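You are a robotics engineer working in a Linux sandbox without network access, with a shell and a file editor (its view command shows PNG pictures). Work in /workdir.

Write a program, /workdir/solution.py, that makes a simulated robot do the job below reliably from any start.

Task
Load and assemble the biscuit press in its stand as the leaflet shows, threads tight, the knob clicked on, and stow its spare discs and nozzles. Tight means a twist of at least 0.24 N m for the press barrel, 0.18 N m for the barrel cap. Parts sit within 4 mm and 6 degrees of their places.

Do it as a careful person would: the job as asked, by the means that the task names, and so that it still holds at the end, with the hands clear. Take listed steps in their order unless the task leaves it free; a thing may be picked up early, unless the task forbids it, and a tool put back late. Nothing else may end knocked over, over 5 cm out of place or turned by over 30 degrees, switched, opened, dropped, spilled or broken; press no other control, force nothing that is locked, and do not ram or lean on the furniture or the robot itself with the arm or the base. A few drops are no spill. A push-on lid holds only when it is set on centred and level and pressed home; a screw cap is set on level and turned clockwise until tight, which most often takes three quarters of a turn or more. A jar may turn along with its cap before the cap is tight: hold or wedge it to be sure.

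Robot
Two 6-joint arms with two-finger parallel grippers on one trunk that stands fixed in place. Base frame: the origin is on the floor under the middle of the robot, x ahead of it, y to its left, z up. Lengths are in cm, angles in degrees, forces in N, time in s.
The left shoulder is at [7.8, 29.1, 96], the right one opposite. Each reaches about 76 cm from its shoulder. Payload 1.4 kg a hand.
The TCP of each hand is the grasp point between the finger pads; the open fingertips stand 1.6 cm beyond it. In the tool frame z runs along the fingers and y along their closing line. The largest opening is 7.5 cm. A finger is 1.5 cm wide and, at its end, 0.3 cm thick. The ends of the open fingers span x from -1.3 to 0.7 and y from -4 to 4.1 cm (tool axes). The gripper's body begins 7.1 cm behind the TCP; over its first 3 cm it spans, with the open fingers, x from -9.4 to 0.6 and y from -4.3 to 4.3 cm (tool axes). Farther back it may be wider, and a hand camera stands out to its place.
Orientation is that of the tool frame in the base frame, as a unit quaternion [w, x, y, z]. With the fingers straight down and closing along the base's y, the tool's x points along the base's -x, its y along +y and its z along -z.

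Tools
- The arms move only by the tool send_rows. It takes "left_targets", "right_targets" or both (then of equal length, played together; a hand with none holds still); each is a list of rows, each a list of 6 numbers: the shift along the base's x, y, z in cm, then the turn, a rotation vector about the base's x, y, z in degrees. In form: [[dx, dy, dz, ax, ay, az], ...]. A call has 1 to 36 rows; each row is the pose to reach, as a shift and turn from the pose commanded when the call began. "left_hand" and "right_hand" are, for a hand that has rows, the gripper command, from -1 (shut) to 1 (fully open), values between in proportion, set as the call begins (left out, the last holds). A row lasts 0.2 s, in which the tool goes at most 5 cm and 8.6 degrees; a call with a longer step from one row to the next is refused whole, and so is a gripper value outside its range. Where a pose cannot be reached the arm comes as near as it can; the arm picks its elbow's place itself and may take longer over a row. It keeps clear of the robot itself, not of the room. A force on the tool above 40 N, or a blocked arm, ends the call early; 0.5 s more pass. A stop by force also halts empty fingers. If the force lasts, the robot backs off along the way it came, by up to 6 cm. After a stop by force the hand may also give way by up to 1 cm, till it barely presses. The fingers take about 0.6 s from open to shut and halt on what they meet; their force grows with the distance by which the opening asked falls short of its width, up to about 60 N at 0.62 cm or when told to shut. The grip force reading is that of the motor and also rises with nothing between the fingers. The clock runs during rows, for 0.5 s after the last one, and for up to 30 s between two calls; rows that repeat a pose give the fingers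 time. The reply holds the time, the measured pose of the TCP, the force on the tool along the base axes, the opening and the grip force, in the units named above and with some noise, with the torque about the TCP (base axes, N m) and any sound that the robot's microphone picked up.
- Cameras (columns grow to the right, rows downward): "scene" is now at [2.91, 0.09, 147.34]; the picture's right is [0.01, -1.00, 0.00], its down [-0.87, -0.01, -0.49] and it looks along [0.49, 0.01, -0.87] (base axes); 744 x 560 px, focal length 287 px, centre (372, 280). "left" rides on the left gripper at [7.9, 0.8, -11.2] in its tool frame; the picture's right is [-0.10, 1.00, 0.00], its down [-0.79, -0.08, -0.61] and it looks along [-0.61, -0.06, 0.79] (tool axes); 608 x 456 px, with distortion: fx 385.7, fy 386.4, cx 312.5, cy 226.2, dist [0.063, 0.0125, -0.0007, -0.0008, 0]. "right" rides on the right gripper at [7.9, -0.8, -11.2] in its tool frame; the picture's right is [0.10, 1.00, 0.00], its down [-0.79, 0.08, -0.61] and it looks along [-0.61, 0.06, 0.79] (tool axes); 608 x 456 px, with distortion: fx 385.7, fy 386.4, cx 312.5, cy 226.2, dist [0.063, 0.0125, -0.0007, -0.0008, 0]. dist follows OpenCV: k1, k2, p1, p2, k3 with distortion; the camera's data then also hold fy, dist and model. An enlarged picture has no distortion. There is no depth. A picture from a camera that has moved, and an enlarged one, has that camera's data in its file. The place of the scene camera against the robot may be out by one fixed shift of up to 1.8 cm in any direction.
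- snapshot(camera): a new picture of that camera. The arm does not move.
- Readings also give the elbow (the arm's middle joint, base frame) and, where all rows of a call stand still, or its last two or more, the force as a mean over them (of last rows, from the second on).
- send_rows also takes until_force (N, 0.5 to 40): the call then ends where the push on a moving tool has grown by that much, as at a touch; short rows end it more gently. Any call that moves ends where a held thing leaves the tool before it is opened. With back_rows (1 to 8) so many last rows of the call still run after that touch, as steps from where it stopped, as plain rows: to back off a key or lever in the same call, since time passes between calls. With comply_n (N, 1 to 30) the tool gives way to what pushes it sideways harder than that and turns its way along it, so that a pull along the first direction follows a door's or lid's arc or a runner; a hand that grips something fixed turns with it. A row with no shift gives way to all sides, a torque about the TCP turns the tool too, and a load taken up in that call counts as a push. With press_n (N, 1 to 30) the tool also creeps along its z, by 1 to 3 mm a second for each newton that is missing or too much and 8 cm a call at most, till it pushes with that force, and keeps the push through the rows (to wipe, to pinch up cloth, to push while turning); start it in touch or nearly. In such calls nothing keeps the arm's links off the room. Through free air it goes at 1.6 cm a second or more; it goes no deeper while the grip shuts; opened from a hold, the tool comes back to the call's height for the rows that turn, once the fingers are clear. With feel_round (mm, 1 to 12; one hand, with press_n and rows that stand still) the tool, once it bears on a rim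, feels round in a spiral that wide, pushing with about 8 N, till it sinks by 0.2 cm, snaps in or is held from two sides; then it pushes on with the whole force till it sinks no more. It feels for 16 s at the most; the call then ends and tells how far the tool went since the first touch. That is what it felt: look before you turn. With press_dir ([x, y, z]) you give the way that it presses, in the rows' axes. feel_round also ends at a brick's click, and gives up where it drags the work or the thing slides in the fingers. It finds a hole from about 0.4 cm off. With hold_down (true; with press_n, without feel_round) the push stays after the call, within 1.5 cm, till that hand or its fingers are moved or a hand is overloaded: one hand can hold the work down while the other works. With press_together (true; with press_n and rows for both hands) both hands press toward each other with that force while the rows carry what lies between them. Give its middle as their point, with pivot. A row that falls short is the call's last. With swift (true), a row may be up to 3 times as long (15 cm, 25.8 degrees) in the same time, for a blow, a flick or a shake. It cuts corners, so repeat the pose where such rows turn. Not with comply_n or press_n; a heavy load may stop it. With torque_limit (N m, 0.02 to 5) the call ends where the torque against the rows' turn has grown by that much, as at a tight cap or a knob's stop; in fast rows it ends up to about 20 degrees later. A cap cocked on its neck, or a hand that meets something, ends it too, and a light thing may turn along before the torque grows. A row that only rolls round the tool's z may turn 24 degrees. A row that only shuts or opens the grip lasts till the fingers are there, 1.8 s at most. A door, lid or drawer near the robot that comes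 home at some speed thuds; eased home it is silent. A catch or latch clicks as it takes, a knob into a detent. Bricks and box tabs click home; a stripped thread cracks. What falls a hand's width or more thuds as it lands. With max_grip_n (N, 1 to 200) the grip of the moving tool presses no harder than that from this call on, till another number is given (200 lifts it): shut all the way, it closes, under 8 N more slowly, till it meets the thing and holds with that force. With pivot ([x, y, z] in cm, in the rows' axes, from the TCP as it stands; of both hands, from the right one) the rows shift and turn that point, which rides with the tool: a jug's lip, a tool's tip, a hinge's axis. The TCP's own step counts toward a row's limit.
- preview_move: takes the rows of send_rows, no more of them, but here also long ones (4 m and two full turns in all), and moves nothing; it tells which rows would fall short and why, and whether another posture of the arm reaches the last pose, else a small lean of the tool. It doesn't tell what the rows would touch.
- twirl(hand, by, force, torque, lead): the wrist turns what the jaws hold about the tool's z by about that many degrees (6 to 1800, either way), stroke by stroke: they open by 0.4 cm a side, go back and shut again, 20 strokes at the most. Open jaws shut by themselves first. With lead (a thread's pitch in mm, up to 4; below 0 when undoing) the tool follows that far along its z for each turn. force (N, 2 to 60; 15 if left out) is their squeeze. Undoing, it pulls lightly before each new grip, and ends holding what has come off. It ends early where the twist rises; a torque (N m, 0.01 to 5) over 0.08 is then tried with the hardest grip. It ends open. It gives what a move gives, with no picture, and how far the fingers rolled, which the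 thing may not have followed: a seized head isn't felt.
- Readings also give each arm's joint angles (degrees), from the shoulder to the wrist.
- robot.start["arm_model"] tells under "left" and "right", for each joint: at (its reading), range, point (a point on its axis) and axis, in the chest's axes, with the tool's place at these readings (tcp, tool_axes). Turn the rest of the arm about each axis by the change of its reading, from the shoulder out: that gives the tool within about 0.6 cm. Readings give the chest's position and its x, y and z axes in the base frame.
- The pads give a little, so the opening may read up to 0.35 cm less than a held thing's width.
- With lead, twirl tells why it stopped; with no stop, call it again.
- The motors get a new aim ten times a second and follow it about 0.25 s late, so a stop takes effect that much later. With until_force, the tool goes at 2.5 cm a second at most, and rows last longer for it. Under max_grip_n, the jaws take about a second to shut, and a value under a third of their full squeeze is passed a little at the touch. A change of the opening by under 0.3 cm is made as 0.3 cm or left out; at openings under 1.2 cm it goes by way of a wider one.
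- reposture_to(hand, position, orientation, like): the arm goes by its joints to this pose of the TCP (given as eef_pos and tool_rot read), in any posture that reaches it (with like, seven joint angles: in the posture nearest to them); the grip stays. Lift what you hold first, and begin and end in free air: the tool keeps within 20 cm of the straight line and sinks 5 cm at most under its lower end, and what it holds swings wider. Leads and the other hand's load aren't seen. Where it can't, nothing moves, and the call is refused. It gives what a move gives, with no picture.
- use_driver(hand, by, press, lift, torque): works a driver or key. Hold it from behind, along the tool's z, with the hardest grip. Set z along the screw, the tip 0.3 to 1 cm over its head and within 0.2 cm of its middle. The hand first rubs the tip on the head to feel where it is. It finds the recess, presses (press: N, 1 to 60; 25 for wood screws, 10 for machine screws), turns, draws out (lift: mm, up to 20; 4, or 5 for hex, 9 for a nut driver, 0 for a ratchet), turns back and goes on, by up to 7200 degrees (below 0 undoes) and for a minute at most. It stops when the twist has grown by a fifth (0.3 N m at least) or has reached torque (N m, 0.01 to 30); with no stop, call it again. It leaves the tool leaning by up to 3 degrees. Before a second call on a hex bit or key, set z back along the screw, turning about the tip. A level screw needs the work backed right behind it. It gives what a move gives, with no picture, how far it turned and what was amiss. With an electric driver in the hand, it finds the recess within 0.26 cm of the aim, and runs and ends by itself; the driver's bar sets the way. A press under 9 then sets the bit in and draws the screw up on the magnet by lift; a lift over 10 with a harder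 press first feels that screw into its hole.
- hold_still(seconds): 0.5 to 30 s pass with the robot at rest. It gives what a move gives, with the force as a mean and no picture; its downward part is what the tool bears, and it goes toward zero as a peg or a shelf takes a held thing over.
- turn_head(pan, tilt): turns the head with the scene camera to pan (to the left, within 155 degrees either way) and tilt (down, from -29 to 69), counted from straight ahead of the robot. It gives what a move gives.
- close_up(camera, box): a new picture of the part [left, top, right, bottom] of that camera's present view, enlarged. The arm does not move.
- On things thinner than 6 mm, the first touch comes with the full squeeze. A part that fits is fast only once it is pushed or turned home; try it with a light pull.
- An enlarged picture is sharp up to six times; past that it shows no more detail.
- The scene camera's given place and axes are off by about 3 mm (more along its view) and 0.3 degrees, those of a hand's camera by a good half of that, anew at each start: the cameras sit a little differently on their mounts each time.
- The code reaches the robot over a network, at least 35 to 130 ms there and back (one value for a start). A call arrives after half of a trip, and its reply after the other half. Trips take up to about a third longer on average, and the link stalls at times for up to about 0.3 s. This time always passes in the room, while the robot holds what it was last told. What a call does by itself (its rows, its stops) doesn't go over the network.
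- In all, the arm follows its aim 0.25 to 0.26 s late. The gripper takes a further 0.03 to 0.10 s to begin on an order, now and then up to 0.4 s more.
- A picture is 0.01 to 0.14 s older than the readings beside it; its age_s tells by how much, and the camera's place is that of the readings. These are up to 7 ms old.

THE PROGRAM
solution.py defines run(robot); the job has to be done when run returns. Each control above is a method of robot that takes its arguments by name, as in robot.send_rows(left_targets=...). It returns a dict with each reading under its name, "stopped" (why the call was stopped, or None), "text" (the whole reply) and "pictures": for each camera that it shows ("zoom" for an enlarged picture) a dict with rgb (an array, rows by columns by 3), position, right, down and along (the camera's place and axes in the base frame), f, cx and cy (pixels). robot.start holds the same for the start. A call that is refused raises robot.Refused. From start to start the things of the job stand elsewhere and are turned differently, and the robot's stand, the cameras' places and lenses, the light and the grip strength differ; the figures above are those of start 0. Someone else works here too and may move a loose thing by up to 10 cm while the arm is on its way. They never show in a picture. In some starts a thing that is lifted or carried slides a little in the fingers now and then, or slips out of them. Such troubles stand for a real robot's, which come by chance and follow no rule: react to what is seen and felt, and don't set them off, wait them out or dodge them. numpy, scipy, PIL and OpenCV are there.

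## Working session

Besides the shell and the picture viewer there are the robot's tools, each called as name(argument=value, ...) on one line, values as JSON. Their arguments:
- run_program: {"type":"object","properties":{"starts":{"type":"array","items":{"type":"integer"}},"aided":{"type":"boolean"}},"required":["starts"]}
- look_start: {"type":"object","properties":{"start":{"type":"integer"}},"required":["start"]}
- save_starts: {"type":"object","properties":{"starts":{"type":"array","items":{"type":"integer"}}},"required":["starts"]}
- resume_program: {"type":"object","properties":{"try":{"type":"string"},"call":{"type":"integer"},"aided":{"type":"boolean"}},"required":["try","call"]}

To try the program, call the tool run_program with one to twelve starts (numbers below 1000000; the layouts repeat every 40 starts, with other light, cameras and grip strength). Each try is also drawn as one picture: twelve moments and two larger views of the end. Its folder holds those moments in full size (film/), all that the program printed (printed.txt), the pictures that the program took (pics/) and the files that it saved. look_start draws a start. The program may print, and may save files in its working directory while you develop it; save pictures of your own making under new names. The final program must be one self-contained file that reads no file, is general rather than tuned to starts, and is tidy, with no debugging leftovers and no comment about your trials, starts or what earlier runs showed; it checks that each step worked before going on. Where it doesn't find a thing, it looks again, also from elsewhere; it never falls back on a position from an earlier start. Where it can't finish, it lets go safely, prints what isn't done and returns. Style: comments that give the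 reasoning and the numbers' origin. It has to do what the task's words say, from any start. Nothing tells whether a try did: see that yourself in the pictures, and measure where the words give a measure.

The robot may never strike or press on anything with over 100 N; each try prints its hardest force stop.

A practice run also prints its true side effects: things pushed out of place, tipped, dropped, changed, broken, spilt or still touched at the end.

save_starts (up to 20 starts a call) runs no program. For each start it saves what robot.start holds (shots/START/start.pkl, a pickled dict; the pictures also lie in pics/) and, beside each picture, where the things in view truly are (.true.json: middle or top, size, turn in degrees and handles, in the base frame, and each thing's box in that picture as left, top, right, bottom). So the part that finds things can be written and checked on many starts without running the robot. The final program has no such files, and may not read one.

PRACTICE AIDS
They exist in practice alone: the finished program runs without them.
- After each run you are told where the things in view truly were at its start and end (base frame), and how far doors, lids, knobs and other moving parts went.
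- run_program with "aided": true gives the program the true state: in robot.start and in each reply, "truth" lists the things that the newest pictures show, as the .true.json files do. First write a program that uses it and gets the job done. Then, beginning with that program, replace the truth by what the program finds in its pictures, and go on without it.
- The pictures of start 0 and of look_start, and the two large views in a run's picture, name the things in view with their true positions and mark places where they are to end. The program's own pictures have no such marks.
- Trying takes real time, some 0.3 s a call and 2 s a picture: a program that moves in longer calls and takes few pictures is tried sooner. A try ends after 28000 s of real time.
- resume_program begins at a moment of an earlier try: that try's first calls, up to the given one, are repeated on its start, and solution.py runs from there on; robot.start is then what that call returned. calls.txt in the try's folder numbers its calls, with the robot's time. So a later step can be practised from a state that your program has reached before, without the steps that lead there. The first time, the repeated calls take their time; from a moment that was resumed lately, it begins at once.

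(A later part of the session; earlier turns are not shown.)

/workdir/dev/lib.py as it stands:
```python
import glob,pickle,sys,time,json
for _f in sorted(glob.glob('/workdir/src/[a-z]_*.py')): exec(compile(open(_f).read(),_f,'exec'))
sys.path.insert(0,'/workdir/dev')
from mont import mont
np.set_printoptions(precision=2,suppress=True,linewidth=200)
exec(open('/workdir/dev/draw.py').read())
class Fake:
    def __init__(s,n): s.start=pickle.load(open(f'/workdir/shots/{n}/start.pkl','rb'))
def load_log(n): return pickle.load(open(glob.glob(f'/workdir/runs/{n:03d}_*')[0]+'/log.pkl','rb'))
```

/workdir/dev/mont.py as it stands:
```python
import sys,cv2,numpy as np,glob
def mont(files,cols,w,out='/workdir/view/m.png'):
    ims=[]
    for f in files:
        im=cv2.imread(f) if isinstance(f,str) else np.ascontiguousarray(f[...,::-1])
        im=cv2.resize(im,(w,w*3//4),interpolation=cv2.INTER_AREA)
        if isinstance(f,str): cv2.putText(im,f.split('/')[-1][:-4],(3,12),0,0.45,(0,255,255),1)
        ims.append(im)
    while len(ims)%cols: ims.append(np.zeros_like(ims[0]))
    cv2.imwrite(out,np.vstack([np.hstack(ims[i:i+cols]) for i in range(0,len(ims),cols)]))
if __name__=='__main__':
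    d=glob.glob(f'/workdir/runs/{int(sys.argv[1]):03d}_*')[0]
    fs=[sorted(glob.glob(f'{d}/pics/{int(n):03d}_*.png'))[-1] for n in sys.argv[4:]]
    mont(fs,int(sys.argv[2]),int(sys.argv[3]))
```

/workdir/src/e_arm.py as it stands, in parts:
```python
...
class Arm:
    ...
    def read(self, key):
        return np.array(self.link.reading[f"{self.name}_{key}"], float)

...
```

View /workdir/view/m.png

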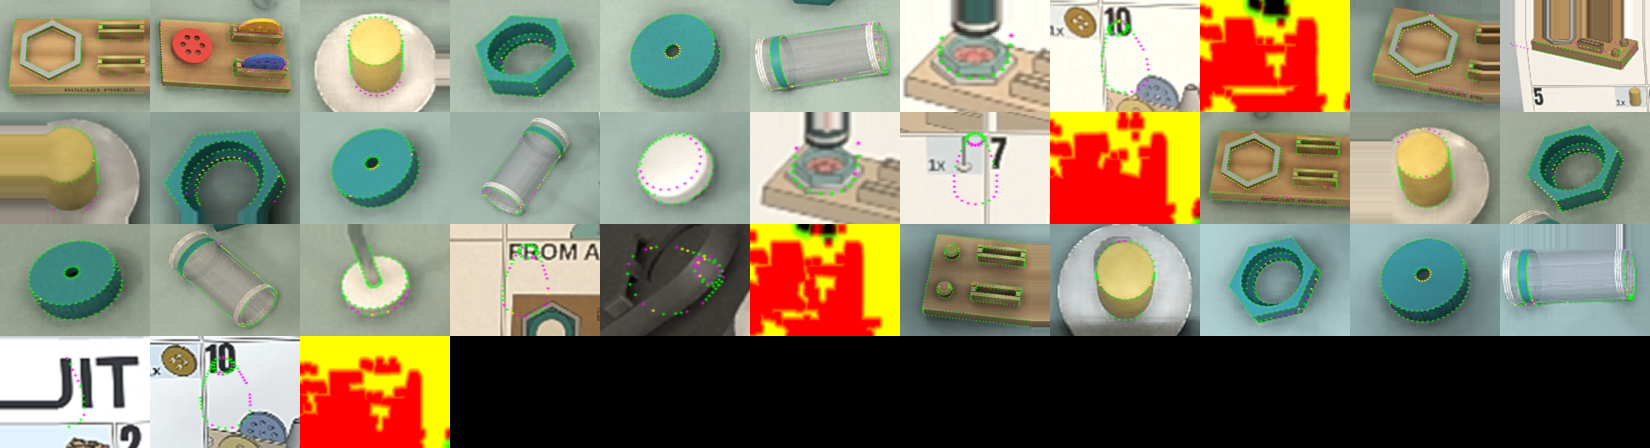

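```bash
cd /workdir; cat > dev/an16.py <<'E'
exec(open('dev/lib.py').read())
from scipy.ndimage import maximum_filter
def modes(rgb):
    l=np.log(cv2.resize(rgb.astype(np.float32),None,fx=.25,fy=.25,interpolation=cv2.INTER_AREA)+6); h=(l[...,[0,2]]-l[...,[1]]).reshape(-1,2); L=l[...,1].ravel()
    k=L>np.percentile(L,90)-0.8
    H,_,_=np.histogram2d(*h[k].T,bins=80,range=[(-.4,.4)]*2); H=cv2.GaussianBlur(H,(0,0),1.5)
    P=np.argwhere((H==maximum_filter(H,5))&(H>0.05*H.max())); o=np.argsort(-H[tuple(P.T)])
    return ' '.join(f'({p[0]*.01-.395:+.2f},{p[1]*.01-.395:+.2f})[{H[tuple(p)]/H.max():.1f}]' for p in P[o][:3])
for n in range(0,40,2):
    S=Fake(n).start['pictures']; print(n,' | '.join(modes(S[c]['rgb']) for c in ('scene','left')))
E
python3 dev/an16.py
```

```text
0 (+0.02,-0.04)[1.0] (+0.05,-0.11)[0.4] (-0.09,-0.09)[0.1] | (-0.11,-0.08)[1.0] (+0.02,-0.05)[0.2] (+0.02,-0.11)[0.1]
2 (+0.04,-0.08)[1.0] (+0.08,-0.15)[0.1] (-0.07,-0.14)[0.1] | (-0.10,-0.11)[1.0] (+0.02,-0.05)[0.1]
4 (+0.02,-0.04)[1.0] (-0.08,-0.10)[0.3] (+0.05,-0.11)[0.2] | (-0.10,-0.08)[1.0] (+0.02,-0.02)[0.3] (+0.03,-0.08)[0.1]
6 (-0.03,-0.02)[1.0] (+0.02,-0.10)[0.3] (-0.14,-0.07)[0.1] | (-0.11,-0.07)[1.0] (+0.02,-0.04)[0.2]
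8 (-0.01,-0.04)[1.0] (+0.02,-0.11)[0.3] (-0.11,-0.10)[0.2] | (-0.09,-0.11)[1.0] (+0.02,-0.07)[0.3]
10 (-0.03,-0.03)[1.0] (+0.02,-0.10)[0.3] (-0.14,-0.09)[0.2] | (-0.11,-0.08)[1.0] (+0.02,-0.05)[0.2] (-0.01,-0.02)[0.2]
12 (-0.05,+0.02)[1.0] (-0.03,-0.04)[0.6] (-0.16,-0.04)[0.3] | (-0.10,-0.03)[1.0] (+0.03,-0.07)[0.3] (+0.01,+0.02)[0.3]
14 (-0.02,-0.02)[1.0] (+0.02,-0.09)[0.3] (-0.12,-0.08)[0.2] | (-0.18,-0.05)[1.0] (-0.04,-0.04)[0.3] (+0.16,-0.36)[0.1]
16 (-0.09,+0.08)[1.0] (-0.07,+0.02)[0.4] (-0.21,+0.02)[0.2] | (-0.14,-0.03)[1.0] (+0.01,-0.02)[0.4] (+0.18,-0.32)[0.1]
18 (+0.02,-0.03)[1.0] (+0.05,-0.09)[0.3] (-0.09,-0.08)[0.1] | (-0.10,-0.05)[1.0] (+0.01,-0.01)[0.2]
20 (-0.04,+0.02)[1.0] (-0.15,-0.04)[0.2] | (-0.09,-0.07)[1.0] (+0.02,-0.02)[0.1]
22 (-0.01,-0.04)[1.0] (-0.11,-0.11)[0.2] (+0.03,-0.12)[0.1] | (-0.11,-0.11)[1.0] (-0.01,-0.04)[0.2]
24 (-0.01,-0.02)[1.0] (+0.02,-0.09)[0.4] (-0.11,-0.07)[0.1] | (-0.11,-0.08)[1.0] (+0.01,-0.02)[0.2]
26 (+0.01,+0.01)[1.0] (+0.03,-0.05)[0.2] (-0.11,-0.04)[0.1] | (-0.11,-0.07)[1.0] (+0.02,-0.04)[0.2]
28 (+0.01,-0.07)[1.0] (-0.11,-0.11)[0.1] | (-0.11,-0.11)[1.0] (+0.02,-0.10)[0.2]
30 (-0.03,-0.01)[1.0] (+0.01,-0.08)[0.2] (-0.14,-0.07)[0.2] | (-0.11,-0.09)[1.0] (+0.02,-0.07)[0.2] (+0.21,-0.40)[0.1]
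32 (+0.01,+0.02)[1.0] (+0.03,-0.07)[0.4] (-0.11,-0.04)[0.2] | (-0.07,-0.07)[1.0] (+0.07,-0.05)[0.3]
34 (-0.02,-0.02)[1.0] (-0.11,-0.08)[0.2] (+0.03,-0.10)[0.1] | (-0.09,-0.09)[1.0] (+0.01,-0.02)[0.2] (+0.02,-0.05)[0.2]
36 (-0.04,-0.01)[1.0] (-0.17,-0.07)[0.2] | (-0.10,-0.10)[1.0] (+0.03,-0.09)[0.2]
38 (+0.03,-0.04)[1.0] (+0.07,-0.11)[0.3] (-0.08,-0.09)[0.1] | (-0.14,-0.02)[1.0] (-0.03,+0.05)[0.1] (-0.01,+0.01)[0.1]
```

```bash
cd /workdir && ls -la . src dev runs && wc -l src/* && cat dev/mk.sh && cat src/a_geometry.py src/b_shapes.py
```

```text
.:
total 72
drwxr-xr-x  9 agent agent  4096 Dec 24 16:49 .
drwxr-xr-x 22 root  root   4096 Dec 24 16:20 ..
drwxr-xr-x  2 agent agent  4096 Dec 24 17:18 dev
drwxr-xr-x  2 agent agent  4096 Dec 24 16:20 pics
drwxr-xr-x 12 agent agent  4096 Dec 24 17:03 runs
drwxr-xr-x 42 agent agent  4096 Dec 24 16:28 shots
-rw-r--r--  1 agent agent 31509 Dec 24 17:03 solution.py
drwxr-xr-x  2 agent agent  4096 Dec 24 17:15 src
drwxr-xr-x  3 agent agent  4096 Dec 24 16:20 start0
drwxr-xr-x  2 agent agent  4096 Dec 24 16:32 view

dev:
total 3188
drwxr-xr-x 2 agent agent    4096 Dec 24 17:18 .
drwxr-xr-x 9 agent agent    4096 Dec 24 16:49 ..
-rw-r--r-- 1 agent agent     762 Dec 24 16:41 an1.py
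-rw-r--r-- 1 agent agent    1436 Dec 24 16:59 an10.py
-rw-r--r-- 1 agent agent     245 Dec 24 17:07 an11.py
-rw-r--r-- 1 agent agent     843 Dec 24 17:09 an12.py
-rw-r--r-- 1 agent agent    1067 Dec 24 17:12 an13.py
-rw-r--r-- 1 agent agent    1257 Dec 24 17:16 an14.py
-rw-r--r-- 1 agent agent    2334 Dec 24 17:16 an15.py
-rw-r--r-- 1 agent agent     704 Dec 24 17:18 an16.py
-rw-r--r-- 1 agent agent   12084 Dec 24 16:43 an2.pkl
-rw-r--r-- 1 agent agent     937 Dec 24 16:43 an2.py
-rw-r--r-- 1 agent agent     382 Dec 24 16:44 an3.py
-rw-r--r-- 1 agent agent   24402 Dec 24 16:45 an4.pkl
-rw-r--r-- 1 agent agent     904 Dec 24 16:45 an4.py
-rw-r--r-- 1 agent agent    1233 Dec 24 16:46 an5.py
-rw-r--r-- 1 agent agent    1182 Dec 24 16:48 an6.py
-rw-r--r-- 1 agent agent 3103626 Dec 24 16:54 an7.pkl
-rw-r--r-- 1 agent agent     642 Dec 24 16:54 an7.py
-rw-r--r-- 1 agent agent     638 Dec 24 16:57 an8.py
-rw-r--r-- 1 agent agent     798 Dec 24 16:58 an9.py
-rw-r--r-- 1 agent agent    2792 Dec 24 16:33 base0.py
-rw-r--r-- 1 agent agent    1362 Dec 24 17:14 draw.py
-rw-r--r-- 1 agent agent    2063 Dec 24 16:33 exp1.py
-rw-r--r-- 1 agent agent    3290 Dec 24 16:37 exp2.py
-rw-r--r-- 1 agent agent    2132 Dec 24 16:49 exp3.py
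-rw-r--r-- 1 agent agent     773 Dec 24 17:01 exp4.py
-rw-r--r-- 1 agent agent    1514 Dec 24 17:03 exp5.py
-rw-r--r-- 1 agent agent     930 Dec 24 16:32 kin0.py
-rw-r--r-- 1 agent agent     488 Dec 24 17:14 lib.py
-rwxr-xr-x 1 agent agent     215 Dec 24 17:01 mk.sh
-rw-r--r-- 1 agent agent    2910 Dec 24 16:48 models0.py
-rw-r--r-- 1 agent agent     752 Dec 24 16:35 mont.py

runs:
total 48
drwxr-xr-x 12 agent agent 4096 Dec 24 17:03 .
drwxr-xr-x  9 agent agent 4096 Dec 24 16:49 ..
drwxr-xr-x  3 agent agent 4096 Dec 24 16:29 003_start1
drwxr-xr-x  4 agent agent 4096 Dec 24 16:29 004_start0
drwxr-xr-x  4 agent agent 4096 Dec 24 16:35 005_start9
drwxr-xr-x  4 agent agent 4096 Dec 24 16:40 006_start9
drwxr-xr-x  4 agent agent 4096 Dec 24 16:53 007_start9
drwxr-xr-x  4 agent agent 4096 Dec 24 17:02 008_start0
drwxr-xr-x  4 agent agent 4096 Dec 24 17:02 008_start1
drwxr-xr-x  4 agent agent 4096 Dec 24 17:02 008_start2
drwxr-xr-x  4 agent agent 4096 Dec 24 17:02 008_start3
drwxr-xr-x  4 agent agent 4096 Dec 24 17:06 009_start9

src:
total 76
drwxr-xr-x 2 agent agent  4096 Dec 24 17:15 .
drwxr-xr-x 9 agent agent  4096 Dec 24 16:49 ..
-rw-r--r-- 1 agent agent  2365 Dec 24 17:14 a_geometry.py
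-rw-r--r-- 1 agent agent  5561 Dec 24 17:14 b_shapes.py
-rw-r--r-- 1 agent agent 15854 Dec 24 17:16 c_vision.py
-rw-r--r-- 1 agent agent  5979 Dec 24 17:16 d_parts.py
-rw-r--r-- 1 agent agent  7296 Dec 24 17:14 e_arm.py
-rw-r--r-- 1 agent agent  8260 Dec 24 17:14 f_plan.py
-rw-r--r-- 1 agent agent  4659 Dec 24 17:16 g_survey.py
-rw-r--r-- 1 agent agent  3120 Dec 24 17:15 h_world.py
   85 src/a_geometry.py
  111 src/b_shapes.py
  294 src/c_vision.py
  112 src/d_parts.py
  142 src/e_arm.py
  140 src/f_plan.py
   79 src/g_survey.py
   55 src/h_world.py
 1018 total
#!/bin/bash
# usage: mk.sh [dev file]  -> solution.py
cd /workdir; cat src/[a-z]_*.py > solution.py
for f in "$@"; do cat $f >> solution.py; done
python3 -c "compile(open('/workdir/solution.py').read(),'s','exec')"
import cv2
import numpy as np
from scipy.linalg import block_diag
from scipy.ndimage import distance_transform_edt
from scipy.spatial import ConvexHull
from scipy.spatial.transform import Rotation

# ---------------------------------------------------------------------------
# Geometry. Lengths are in cm and angles in degrees; a pose is a 4 x 4 matrix.
# ---------------------------------------------------------------------------

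X, Y, Z = np.eye(3)
norm = np.linalg.norm


def unit(v):
    return v / (norm(v, axis=-1, keepdims=True) + 1e-12)


def rot(vector):
    return Rotation.from_rotvec(np.radians(vector)).as_matrix()


def rotvec(R):
    return np.degrees(Rotation.from_matrix(R[:3, :3]).as_rotvec())


def about(axis, degrees):
    """Rotations about the x, y or z axis (0, 1, 2) by an angle or an array of angles."""
    c, s = np.cos(np.radians(degrees)), np.sin(np.radians(degrees))
    i, j = (axis + 1) % 3, (axis + 2) % 3
    R = np.zeros((*np.shape(degrees), 3, 3))
    R[..., axis, axis], R[..., i, i], R[..., j, j], R[..., j, i], R[..., i, j] = 1, c, c, s, -s
    return R


def pose(p=(0, 0, 0), R=np.eye(3)):
    T = np.zeros((*np.broadcast_shapes(np.shape(p)[:-1], R.shape[:-2]), 4, 4))
    T[..., :3, :3], T[..., :3, 3], T[..., 3, 3] = R, p, 1
    return T


def upright(p, yaw=0.0):
    return pose(p, about(2, yaw))


def inv(T):
    return pose(-T[:3, :3].T @ T[:3, 3], T[:3, :3].T)


def apply(T, points):
    points = np.asarray(points, float)
    return points @ np.swapaxes(T[..., :3, :3], -1, -2) + (T[..., None, :3, 3] if T.ndim > 2 else T[:3, 3])


def nudged(T, step):
    """T shifted by step[:3] and turned about its own origin by the rotation vector step[3:]."""
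    return pose(T[..., :3, 3] + step[:3], rot(step[3:]) @ T[..., :3, :3])


def step_between(A, B):
    """The step that nudges pose A into pose B."""
    return np.r_[B[:3, 3] - A[:3, 3], rotvec(B[:3, :3] @ A[:3, :3].T)]


def lifted(T, height):
    return pose(Z * height) @ T


def heading(v):
    return np.degrees(np.arctan2(v[1], v[0]))


def angle(a, b):
    return np.degrees(np.arccos(np.clip(unit(a) @ unit(b), -1, 1)))


def swing(a, b):
    """The least rotation that takes direction a to direction b."""
    return rot(unit(np.cross(a, b)) * angle(a, b))


def wrap(degrees, period=360.0):
    return (degrees + period / 2) % period - period / 2


# ---------------------------------------------------------------------------
# Shapes. A part is a list of solids; a solid is a convex body, perhaps with a
# convex bore through it, and knows the edges that a camera can see of it.
# ---------------------------------------------------------------------------


class Solid:
    def __init__(self, material, planes, corners, bore=None):
        self.material, self.planes, self.corners, self.bore = material, planes, corners, bore
        self.middle = corners.mean(0)
        self.radius = norm(corners - self.middle, axis=1).max()
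        self.lines, self.circles, self.flanks = [], [], []

    def hit(self, origin, rays):
        """Distance along each ray to this solid (inf for a miss) and the face's normal there."""
        enter, leave, face, _ = ray_span(self.planes, origin, rays)
        normal = self.planes[face, :3]
        if self.bore is not None:
            bore_in, bore_out, _, wall = ray_span(self.bore, origin, rays)
            inside = (bore_in < enter) & (enter < bore_out)
            enter = np.where(inside, bore_out, enter)
            normal = np.where(inside[:, None], -self.bore[wall, :3], normal)
        return np.where((enter < leave) & (enter > 0), enter, np.inf), normal


def ray_span(planes, origin, rays):
    """Where rays enter and leave the convex body {x: n.x <= d}, and through which planes."""
    slope = rays @ planes[:, :3].T + 1e-12
    reach = (planes[:, 3] - planes[:, :3] @ origin) / slope
    enter, leave = np.where(slope < 0, reach, -1e9), np.where(slope > 0, reach, 1e9)
    return enter.max(1), leave.min(1), enter.argmax(1), leave.argmin(1)


def block(material, centre, size):
    centre, half = np.array(centre, float), np.array(size) / 2
    signs = np.array([(i, j, k) for i in (-1, 1) for j in (-1, 1) for k in (-1, 1)])
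    planes = np.array([[*(s * a), s * a @ centre + a @ half] for a in np.eye(3) for s in (-1, 1)])
    solid = Solid(material, planes, centre + signs * half)
    solid.lines = [(solid.corners[i], solid.corners[j]) for i in range(8) for j in range(i)
                   if np.abs(signs[i] - signs[j]).sum() == 2]
    return solid


def ring_points(radius, z, count, at=(0, 0), phase=0.0):
    a = np.radians(phase + np.arange(count) * 360 / count)
    return np.c_[at[0] + radius * np.cos(a), at[1] + radius * np.sin(a), np.full(count, float(z))]


def turned(material, z0, z1, r0, r1=None, bore=0.0, at=(0, 0), sides=0, bore_sides=0, edges="bft"):
    """A cylinder or cone about z or, with sides, a prism with r0 from its axis to a flat.
    edges names those worth fitting: b(ottom), f(lank), t(op)."""
    r1 = r0 if r1 is None else r1

    def walls(flats, low, high, scale):
        """Round walls are 24-sided ones that lie just within the solid, so they hide none of its edges."""
        scale = 1 if flats else scale
        n = ring_points(1, scale * (low - high) / (z1 - z0), flats or 24)
        return np.c_[n, scale * low + n[:, :2] @ at + n[:, 2] * z0] / norm(n[0])

    def corners(count, radius, z):
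        return ring_points(radius / np.cos(np.pi / count), z, count, at, 180 / count)

    count = sides or 24
    planes = np.vstack([walls(sides, r0, r1, 0.99), [[0, 0, 1, z1], [0, 0, -1, -z0]]])
    solid = Solid(material, planes, np.vstack([corners(count, r0, z0), corners(count, r1, z1)]),
                  walls(bore_sides, bore, bore, 1) if bore else None)
    for key, z, outer in (("b", z0, r0), ("t", z1, r1)):
        for radius, flats in ((outer, sides), (bore, bore_sides)):
            if key in edges and flats and radius:
                points = corners(flats, radius, z)
                solid.lines += list(zip(points, np.roll(points, 1, 0)))
            elif key in edges and radius:
                solid.circles.append((np.array([*at, z]), radius))
    if "f" in edges and sides:
        solid.lines += list(zip(corners(sides, r0, z0), corners(sides, r1, z1)))
    elif "f" in edges:
        solid.flanks.append((np.array([*at, z0]), r0, z1 - z0, r1))
    return solid


def hull(material, points):
    points = np.array(points, float)
    equations = np.unique(ConvexHull(points).equations.round(6), axis=0)
    return Solid(material, equations * [1, 1, 1, -1], points)


def edge_samples(solids, eye, spacing):
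    """Points along all edges and outlines as seen from eye (in the part's frame), their tangents,
    and whether each lies on a smooth flank."""
    points, tangents, smooth = [], [], []
    for solid in solids:
        lines = [(a, b, False) for a, b in solid.lines]
        for foot, r0, height, r1 in solid.flanks:
            to_eye = eye - foot
            cosine = (r0 + (r1 - r0) * to_eye[2] / height) / norm(to_eye[:2])
            for side in (-1, 1) if abs(cosine) < 1 else ():
                out = rot(Z * (heading(to_eye) + side * np.degrees(np.arccos(cosine)))) @ X
                lines.append((foot + r0 * out, foot + r1 * out + height * Z, True))
        for a, b, flank in lines:
            count = int(norm(b - a) / spacing + 0.5)
            points.append(a + np.outer((np.arange(count) + 0.5) / max(count, 1), b - a))
            tangents.append(np.tile(unit(b - a), (count, 1)))
            smooth += [flank] * count
        for centre, radius in solid.circles:
            out = ring_points(1, 0, max(16, int(2 * np.pi * radius / spacing)))
            points.append(centre + radius * out)
            tangents.append(np.cross(Z, out))
            smooth += [False] * len(out)
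    return np.vstack(points), np.vstack(tangents), np.array(smooth)
```

```bash
cd /workdir && cat src/c_vision.py src/d_parts.py
```

```text
# ---------------------------------------------------------------------------
# Vision. A part's model is projected into a picture and moved until its edges
# lie on edges of the picture that have the right colours on both sides.
# ---------------------------------------------------------------------------

# Hue as (log R/G, log B/G) less that of the table top, which takes out the
# light's and the camera's cast; then the spread along that hue and across it.
HUES = {
    "wood": ((0.33, -0.38), 0.13, 0.065),
    "grey": ((0.08, 0.04), 0.07, 0.06),
    "white": ((0.12, 0.01), 0.065, 0.06),
    "glass": ((0.08, 0.04), 0.07, 0.05),
    "steel": ((-0.03, -0.02), 0.13, 0.10),
    "teal": ((-0.80, 0.06), 0.27, 0.10),
    "red": ((1.10, -0.05), 0.32, 0.16),
    "dough": ((0.19, -0.60), 0.16, 0.07),
    "yellow": ((0.28, -1.20), 0.35, 0.12),
    "blue": ((-0.33, 0.52), 0.22, 0.14),
}
TABLE_HUE = np.array([-0.15, -0.07])    # the table top under neutral light


def camera_pose(shot):
    axes = np.array([shot["right"], shot["down"], shot["along"]]).T
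    return pose(shot["position"], Rotation.from_matrix(axes).as_matrix())


class Picture:
    def __init__(self, shot, table_hue=TABLE_HUE, shrink=1):
        self.shot, self.pose = shot, camera_pose(shot)
        self.focal = np.array([shot["f"], shot.get("fy", shot["f"])]) / shrink
        self.centre = np.array([shot["cx"], shot["cy"]]) / shrink - 0.5     # pixel indices count from its middle
        self.dist = np.array(shot.get("dist", np.zeros(5)), float)
        rgb = cv2.resize(np.asarray(shot["rgb"], np.float32), None, fx=1 / shrink, fy=1 / shrink, interpolation=cv2.INTER_AREA)
        self.rgb = cv2.GaussianBlur(rgb, (0, 0), 0.8)
        self.size = np.array(self.rgb.shape[1::-1])
        logs = np.log(self.rgb + 6)
        hue = logs[..., [0, 2]] - logs[..., [1]]
        self.table_hue, table_light = self.balance(hue, logs[..., 1], table_hue)
        self.hue, self.light = hue - self.table_hue, logs[..., 1] - table_light
        self.maps, self.shrunk = {}, {1: self}

    @staticmethod
    def balance(hue, light, guess):
        """The commonest pale green near the guess is the table top."""
        bright = light[::4, ::4] > np.percentile(light[::4, ::4], 90) - 0.8
        hue, light = hue[::4, ::4][bright], light[::4, ::4][bright]
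        for width in (0.09, 0.07, 0.05, 0.05, 0.04, 0.04):
            weight = np.exp(-0.5 * ((hue - guess) ** 2).sum(1) / width ** 2) + 1e-9
            guess = weight @ hue / weight.sum()
        return guess.astype(np.float32), float(weight @ light / weight.sum())

    def coarse(self, body):
        """This picture shrunk until the body is some 50 pixels across, for searching."""
        radius = np.ptp(body.corners, axis=0).max() / 2 * self.focal[0] / norm(body.pose[:3, 3] - self.pose[:3, 3])
        shrink = 4 if radius > 110 else 2 if radius > 45 else 1
        if shrink not in self.shrunk:
            self.shrunk[shrink] = Picture(self.shot, self.table_hue, shrink)
        self.shrunk[shrink].pose = self.pose
        return self.shrunk[shrink]

    def likeness(self, material):
        """How well each pixel's colour suits a material, from 0 to 1."""
        if material not in self.maps:
            if material == "black":
                like = np.clip((-0.3 - self.light) / 0.3, 0, 1) * (norm(self.hue - (0.17, 0.07), axis=2) < 0.3)
            else:
                mean, along, across = HUES[material]
                a = unit(np.array(mean) + 1e-6)
                off = (self.hue - np.float32(mean)) @ np.float32([a / along, [a[1] / across, -a[0] / across]]).T
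                like = np.exp(-(off ** 2).sum(2) ** 2 / 16)
                if material in ("grey", "white", "glass"):      # as neutral as the black fingers, but far brighter
                    like *= np.clip((self.light + 0.9) / 0.3, 0, 1)
                if material == "white":
                    like *= np.clip(0.7 + self.light * 1.2, 0.7, 1)
            self.maps[material] = like.astype(np.float32)
        return self.maps[material]

    def project(self, points):
        """Pixels of points given in the camera's frame."""
        x, y = (points[..., :2] / np.maximum(points[..., 2:], 0.5)).T
        k1, k2, p1, p2, k3 = self.dist
        r2 = np.minimum(x * x + y * y, 2)
        scale = 1 + r2 * (k1 + r2 * (k2 + r2 * k3))
        return np.array([x * scale + 2 * p1 * x * y + p2 * (r2 + 2 * x * x),
                         y * scale + 2 * p2 * x * y + p1 * (r2 + 2 * y * y)]).T * self.focal + self.centre

    def pixel(self, points):
        return self.project(apply(inv(self.pose), points))

    def rays(self, pixels):
        """Unit rays through pixels, in the camera's frame."""
        flat = (np.array(pixels, float).reshape(-1, 1, 2) - self.centre) / self.focal
        flat = cv2.undistortPoints(flat, np.eye(3), self.dist)[:, 0]
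        return unit(np.c_[flat, np.ones(len(flat))])

    def at_height(self, pixels, z):
        rays = self.rays(pixels) @ self.pose[:3, :3].T
        return self.pose[:3, 3] + rays * (z - self.pose[2, 3]) / np.minimum(rays[:, 2:], -0.05)


def sample(image, pixels):
    pixels = np.ascontiguousarray(pixels, np.float32)
    return cv2.remap(image, pixels, None, cv2.INTER_LINEAR, borderMode=cv2.BORDER_REPLICATE)


def spread(shift, turn):
    """A pose's covariance from standard deviations of its shift (cm) and turn (degrees)."""
    return np.diag(np.r_[np.ones(3) * shift, np.ones(3) * turn] ** 2)


EXACT = spread(1e-3, 1e-3)


class Body:
    """A shape at a pose. A held one rides with the camera, so the camera's error does not move it."""

    def __init__(self, solids, T, held=False):
        self.solids, self.pose, self.held = solids, T, held
        self.corners = np.vstack([solid.corners for solid in solids])


def cast(placed, rays):
    """For rays from the camera and (solids, pose in the camera's frame) pairs:
    the distance, the pair's index, the material and the normal of the nearest hit."""
    depth, owner = np.full(len(rays), np.inf), np.full(len(rays), -1)
    material, normal = np.full(len(rays), "", "U8"), np.zeros((len(rays), 3))
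    for index, (solids, T) in enumerate(placed):
        eye, local = inv(T)[:3, 3], rays @ T[:3, :3]
        for solid in solids:
            to_middle = solid.middle - eye
            near = np.flatnonzero(to_middle @ to_middle - (local @ to_middle) ** 2 < solid.radius ** 2)
            if len(near):
                distance, facing = solid.hit(eye, local[near])
                wins = distance < depth[near]
                near = near[wins]
                depth[near], owner[near], material[near] = distance[wins], index, solid.material
                normal[near] = facing[wins] @ T[:3, :3].T
    return depth, owner, material, normal


class Outline:
    """The visible edge points of the first placed body, with the material on either side of each."""

    def __init__(self, picture, placed, most=600):
        solids, T = placed[0]
        spacing = max(4 * norm(T[:3, 3]) / picture.focal[0], 0.12)
        points, tangents, smooth = edge_samples(solids, inv(T)[:3, 3], spacing)
        points, tangents = apply(T, points), tangents @ T[:3, :3].T
        pixels = picture.project(points)
        keep = (points[:, 2] > 3) & (pixels > 5).all(1) & (pixels < picture.size - 6).all(1)
        points, tangents, smooth, pixels = points[keep], tangents[keep], smooth[keep], pixels[keep]
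        across = unit(np.cross(points, tangents))
        normals = unit(picture.project(points + 0.01 * across) - pixels)
        along = unit(picture.project(points + 0.01 * tangents) - pixels)
        normals = unit(normals - along * (normals * along).sum(1, keepdims=True))

        # One ray to each point tells whether it is in sight; one to either side what borders on it.
        reach, offset = norm(points, axis=1), 1.6 / picture.focal[0]
        rays = unit(np.vstack([unit(points) + side * offset * across for side in (-1, 1, 0)]))
        depth, owner, material, facing = (a.reshape(3, len(points), *a.shape[1:]) for a in cast(placed, rays))
        in_sight = depth[2] > reach - 0.08
        covered = (depth[:2] < reach - np.where(owner[:2] == 0, np.where(smooth, 2.0, 0.8), 0.15)).any(0)
        own = (owner[:2] == 0) & (depth[:2] < reach + 0.8)
        crease = ((facing[0] * facing[1]).sum(1) < 0.7) | ~own.all(0) | (material[0] != material[1])
        keep = np.flatnonzero(in_sight & ~covered & own.any(0) & crease)
        self.length = len(keep) * spacing
        keep = keep[np.linspace(0, len(keep) - 1, min(most, len(keep))).astype(int)]
        self.points, self.pixels, self.normals, self.material = points[keep], pixels[keep], normals[keep], material[:2, keep]
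        # A mere change of shading is a weaker clue than a change of colour.
        self.weight = np.where(self.material[0] == self.material[1], 0.4, 1.0)

    def colour_match(self, picture, pixels):
        """How well the colours beside the given places (points x trials x 2) suit each edge point."""
        match = np.ones(pixels.shape[:2], np.float32)
        for first, second in set(zip(*self.material)):
            rows = (self.material[0] == first) & (self.material[1] == second)
            for side, this, other in ((-1, first, second), (1, second, first)):
                beside = pixels[rows] + 2.2 * side * self.normals[rows, None]
                if this:
                    match[rows] *= 0.15 + 0.85 * sample(picture.likeness(this), beside)
                elif other not in ("steel", "glass"):
                    match[rows] *= 1 - 0.7 * sample(picture.likeness(other), beside)
        return match

    def contrast(self, picture, pixels):
        """Strength of the picture's edge across the outline at the given places; 1 is a faint edge."""
        n = self.normals[:, None]
        t = n[..., ::-1] * (1, -1)
        step = sum(sample(picture.rgb, pixels + 0.7 * n + k * t) - sample(picture.rgb, pixels - 0.7 * n + k * t)
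                   for k in (-1.5, 0, 1.5))
        return norm(step, axis=2) / (0.1 * sample(picture.rgb, pixels).mean(2) + 5)

    def candidates(self, picture, window):
        """Up to three edges of the picture along each point's normal: their offsets and merits."""
        offsets = np.arange(-window, window + 0.1, 0.5)
        pixels = self.pixels[:, None] + offsets[:, None] * self.normals[:, None]
        strength = self.contrast(picture, pixels)
        before, here, after = strength[:, :-2], strength[:, 1:-1], strength[:, 2:]
        merit = ((here > before) & (here >= after)) * here ** 2 / (1 + here ** 2) * self.colour_match(picture, pixels[:, 1:-1])
        exact = offsets[1:-1] + 0.25 * (before - after) / np.minimum(before - 2 * here + after, -1e-6)
        best = np.argsort(-merit, axis=1)[:, :3]
        return np.take_along_axis(exact, best, 1), np.take_along_axis(merit, best, 1)

    def best_shift(self, picture, radius):
        """The shift of the whole outline (pixels) at which it suits the picture best, and how well."""
        shift = np.zeros(2)
        for span, pitch in ((radius, max(2.5, radius / 20)), (2, 1.0)):
            grid = np.arange(-span, span + 0.1, pitch)
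            shifts = shift + np.stack(np.meshgrid(grid, grid), -1).reshape(-1, 2)
            pixels = self.pixels[:, None] + shifts
            strength = self.contrast(picture, pixels) ** 2
            merit = self.weight @ (strength / (1 + strength) * self.colour_match(picture, pixels))
            shift = shifts[np.argmax(merit)]
        return shift, merit.max() / self.weight.sum()


class Fit:
    """The most likely poses of a body and of the camera, given a picture and how sure both were before.
    score: the share of the body's outline that the picture bears out; seen: that outline's length in cm."""

    def __init__(self, picture, body, covariance, others, camera_covariance=EXACT):
        self.picture, self.body, self.others, self.start = picture, body, others, (picture.pose, body.pose)
        self.prior = self.information = np.linalg.inv(block_diag(camera_covariance, covariance))
        self.state, self.score, self.seen = np.zeros(12), 0.0, 0.0

    @property
    def camera(self):
        return nudged(self.start[0], self.state[:6])

    @property
    def camera_covariance(self):
        return np.linalg.inv(self.information)[:6, :6]

    @property
    def pose(self):
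        return nudged(self.start[1], self.state[6:])

    def placed(self):
        views = inv(self.camera), inv(self.start[0])
        return [(b.solids, views[b.held] @ T) for b, T in [(self.body, self.pose)] + [(b, b.pose) for b in self.others]]

    def jacobian(self, picture, P, directions):
        """Pixels that each point moves along its direction for a unit change of the state."""
        R = self.camera[:3, :3]
        pull = picture.focal[0] / P[:, 2:] * np.c_[directions, -(directions * P[:, :2]).sum(1) / P[:, 2]]
        arms = P, P - apply(inv(self.camera), self.pose[:3, 3])
        camera, body = (np.c_[pull @ R.T, np.radians(np.cross(arm, pull) @ R.T)] for arm in arms)
        return np.c_[-camera, body]

    def slide(self, reach):
        """Slides the whole outline up to reach (cm) across the picture to where it suits best."""
        picture = self.picture.coarse(self.body)
        outline = Outline(picture, self.placed(), 110)
        if len(outline.points) >= 8:
            shift, self.score = outline.best_shift(picture, reach * picture.focal[0] / outline.points[:, 2].mean())
            J = np.array([self.jacobian(picture, outline.points, np.tile(d, (len(outline.points), 1))).mean(0) for d in np.eye(2)])
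            self.state += np.linalg.solve(self.prior + J.T @ J, J.T @ shift - self.prior @ self.state)
        return self

    def refine(self):
        coarse = self.picture.coarse(self.body)
        for picture, window, widths in ((coarse, 8, (4, 3, 2, 1.5)), (coarse, 4, (2, 1.5, 1)),
                                        (self.picture, 6, (3, 2, 1.5, 1)), (self.picture, 3, (1, 0.7, 0.7, 0.6))):
            outline = Outline(picture, self.placed())
            self.score, self.seen = 0.0, outline.length
            if len(outline.points) < 8:
                break
            J, change = self.jacobian(picture, outline.points, outline.normals), np.zeros(12)
            offsets, merits = outline.candidates(picture, window)
            for width in widths:
                vote = merits * np.exp(-0.5 * ((offsets - (J @ change)[:, None]) / width) ** 2)
                share = vote / (vote.sum(1, keepdims=True) + 0.15)
                trust = share.sum(1) * outline.weight / max(width, 1.0) ** 2
                target = (share * offsets).sum(1) / (share.sum(1) + 1e-9)
                self.information = self.prior + J.T @ (J * trust[:, None])
                change = np.linalg.solve(self.information, J.T @ (trust * target) - self.prior @ self.state)
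            self.state += change
            support = (merits * (np.abs(offsets - (J @ change)[:, None]) < 1.3)).max(1)
            self.score = support @ outline.weight / outline.weight.sum()
        self.score *= np.sqrt(self.filled())
        return self

    def filled(self):
        """How well the picture's colours within the outline suit the body's materials."""
        placed = self.placed()
        pixels = self.picture.project(apply(placed[0][1], self.body.corners))
        low, high = np.clip([pixels.min(0), pixels.max(0)], 0, self.picture.size - 1)
        grid = np.stack(np.meshgrid(*np.linspace(low, high, 22).T), -1).reshape(-1, 2)
        _, owner, material, _ = cast(placed, self.picture.rays(grid))
        like = [sample(self.picture.likeness(m), grid[None, (owner == 0) & (material == m)])[0]
                for m in set(material[owner == 0]) - {"glass"}]
        return np.concatenate(like).mean() if like else 0.5

# ---------------------------------------------------------------------------
# The things of the job. Sizes are measured from enlarged camera pictures. A
# part's z axis points up as it sits in the press; its origin is at its foot.
# ---------------------------------------------------------------------------

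BOARD = 2.2     # the stand's top face, above the table
SOCKET, SLOTS, PEGS = (-5.8, 0), ((2.5, 2.4), (2.5, -2.4)), ((8.3, 2.4), (8.3, -2.4))
PEDESTAL, BLOCK_SLOTS = (-3.8, 0), ((3.5, 2.2), (3.5, -2.2))
DISC_RADIUS = 2.2


def slot_walls(x, y, floor):
    return [wall for side in (-1, 1) for wall in (
        block("wood", (x, y + side * 0.55, floor + 0.8), (5.4, 0.4, 1.6)),
        block("wood", (x + side * 2.465, y, floor + 0.8), (0.47, 0.7, 1.6)))]


def stand_solids():
    hexagon = dict(bore=2.87, at=SOCKET, sides=6, bore_sides=6)
    solids = [block("wood", (0, 0, BOARD - 0.9), (20.96, 9.5, 1.8)),
              turned("wood", BOARD, BOARD + 0.6, 3.52, edges="b", **hexagon),
              turned("grey", BOARD + 0.6, BOARD + 0.62, 3.52, edges="t", **hexagon)]
    for slot, peg in zip(SLOTS, PEGS):
        solids += slot_walls(*slot, BOARD) + [turned("wood", BOARD, BOARD + 0.8, 0.83, at=peg),
                                              turned("wood", BOARD + 0.8, BOARD + 1.17, 0.83, 0.55, at=peg, edges="ft")]
    return solids


def block_solids():
    return [block("wood", (0, 0, 0.6), (14, 8, 1.2)), turned("wood", 1.2, 2.2, 1.3, at=PEDESTAL, edges=""),
            *slot_walls(*BLOCK_SLOTS[0], 1.2), *slot_walls(*BLOCK_SLOTS[1], 1.2)]


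def finger_solids(opening):
    """Both fingers and the gripper's body, in the tool frame. A finger is a tapering plate."""
    solids = [block("black", (-4.3, 0, -9), (10.4, 18, 5.8))]
    solids[0].lines = []
    sections = ((1.75, -0.6, 0.25), (-1.1, -2.4, 0.65), (-6.2, -6.5, 2.4))      # z, back edge, thickness
    for side in (-1, 1):
        for pair in (sections[:2], sections[1:]):
            points = [(x, side * (opening / 2 + y), z) for z, back, thick in pair
                      for x, y in ((0.72, 0), (0.72, thick), (back, 0), (back, 0.6 * thick))]
            solids.append(hull("black", points))
    return solids


class Part(Body):
    """colour: the material to search for, and mark: its height on the part.
    grip: height on the axis that the pads close on; reach: how far the fingertips go past that point.
    width: the opening there; squeeze: the grip force in N.
    period: the turn about z after which the part looks the same (0 if it is round)."""

    def __init__(self, name, solids, colour, mark, grip=0.0, reach=0.0, width=0.0, squeeze=25, period=0, two_sided=False):
        super().__init__(solids, None)
        self.name, self.colour, self.mark, self.period, self.two_sided = name, colour, mark, period, two_sided
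        self.grip, self.reach, self.width, self.squeeze = grip, reach, width, squeeze
        self.height, self.radius = self.corners[:, 2].max(), norm(self.corners[:, :2], axis=1).max()
        self.seat = None    # its pose in the stand's frame, once it is in place

    @property
    def middle(self):
        return apply(self.pose, Z * self.height / 2)

    @property
    def tilt(self):
        return angle(self.pose[:3, 2], Z)


def make_parts():
    def disc(colour):
        return Part(f"{colour} disc", [turned(colour, 0, 0.4, DISC_RADIUS - 0.02)], colour, 0.4, 0.2, 0.2, 4.4, two_sided=True)

    def nozzle(name):
        return Part(name, [turned("steel", 0, 1.29, 1.25, edges="bf"),
                           turned("steel", 1.29, 3.8, 1.25, 0.55, bore=0.44, edges="ft")], "steel", 2.0, 0.9, 0.55, 2.5)

    parts = [
        Part("stand", stand_solids(), "wood", BOARD, period=360),
        Part("drying block", block_solids(), "wood", 1.2, period=360),
        Part("saucer", [turned("white", 0, 1.1, 2.8, 4.2, bore=2.6, edges="t")], "white", 0.8),
        Part("ring", [turned("teal", 0, 0.4, 2.8, bore=1.8, sides=6), turned("teal", 0.4, 1.6, 2.8, bore=2.3, sides=6)],
             "teal", 1.2, 1.3, 0.35, 5.6, period=60),
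        Part("cap", [turned("teal", 0, 1.5, 2.7, bore=0.48)], "teal", 1.2, 0.9, 0.6, 5.4),
        Part("barrel", [turned("glass", 0, 10, 2.2, bore=2.0, edges="ft"), turned("teal", 1.3, 2.0, 2.23, bore=2.15, edges="bt")],
             "teal", 1.65, 8.6, 1.0, 4.4),
        # Soft food keeps a dent from about 7 N on.
        Part("dough", [turned("dough", 0, 5, 1.75)], "dough", 3.5, 4.4, 0.6, 3.5, squeeze=4, two_sided=True),
        Part("plunger", [turned("white", 0, 0.67, 1.9), turned("steel", 0.67, 9.07, 0.4),
                         turned("steel", 9.07, 9.2, 0.4, 0.28, edges="t")], "white", 0.6, 8.0, 1.2, 0.8),
        Part("knob", [turned("white", 0, 1.57, 1.0, 1.1, edges="bf"), turned("white", 1.57, 2.55, 1.8),
                      turned("white", 2.55, 2.9, 1.8, 1.55, edges="ft")], "white", 2.5, 2.1, 0.8, 3.6),
        disc("red"), disc("blue"), disc("yellow"), nozzle("first nozzle"), nozzle("second nozzle")]
    return {part.name: part for part in parts}


def on_edge(x, y, floor):
    """A disc standing in a slot that runs along x."""
    return pose((x, y + 0.2, floor + DISC_RADIUS), about(0, 90))


def resting_poses(part):
    """The ways a round part can lie on a flat top at the origin: one for each long edge of its profile."""
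    radii = part.corners[:, 0] if part.period else norm(part.corners[:, :2], axis=1)
    profile = np.c_[np.r_[radii, -radii], np.tile(part.corners[:, 2], 2)].round(3)
    outline, poses = ConvexHull(profile), []
    for (a, b), (out, up, offset) in zip(outline.simplices, outline.equations):
        if out > -1e-6 and norm(profile[a] - profile[b]) > 0.9 and not (part.two_sided and up > 0.99):
            R = about(1, np.degrees(np.arctan2(out, -up)))
            if all(angle(R[:, 2], T[:3, 2]) > 8 for T in poses):
                poses.append(pose((-R[0, 2] * part.mark, 0, -offset), R))
    return sorted(poses, key=lambda T: -T[2, 2])
```

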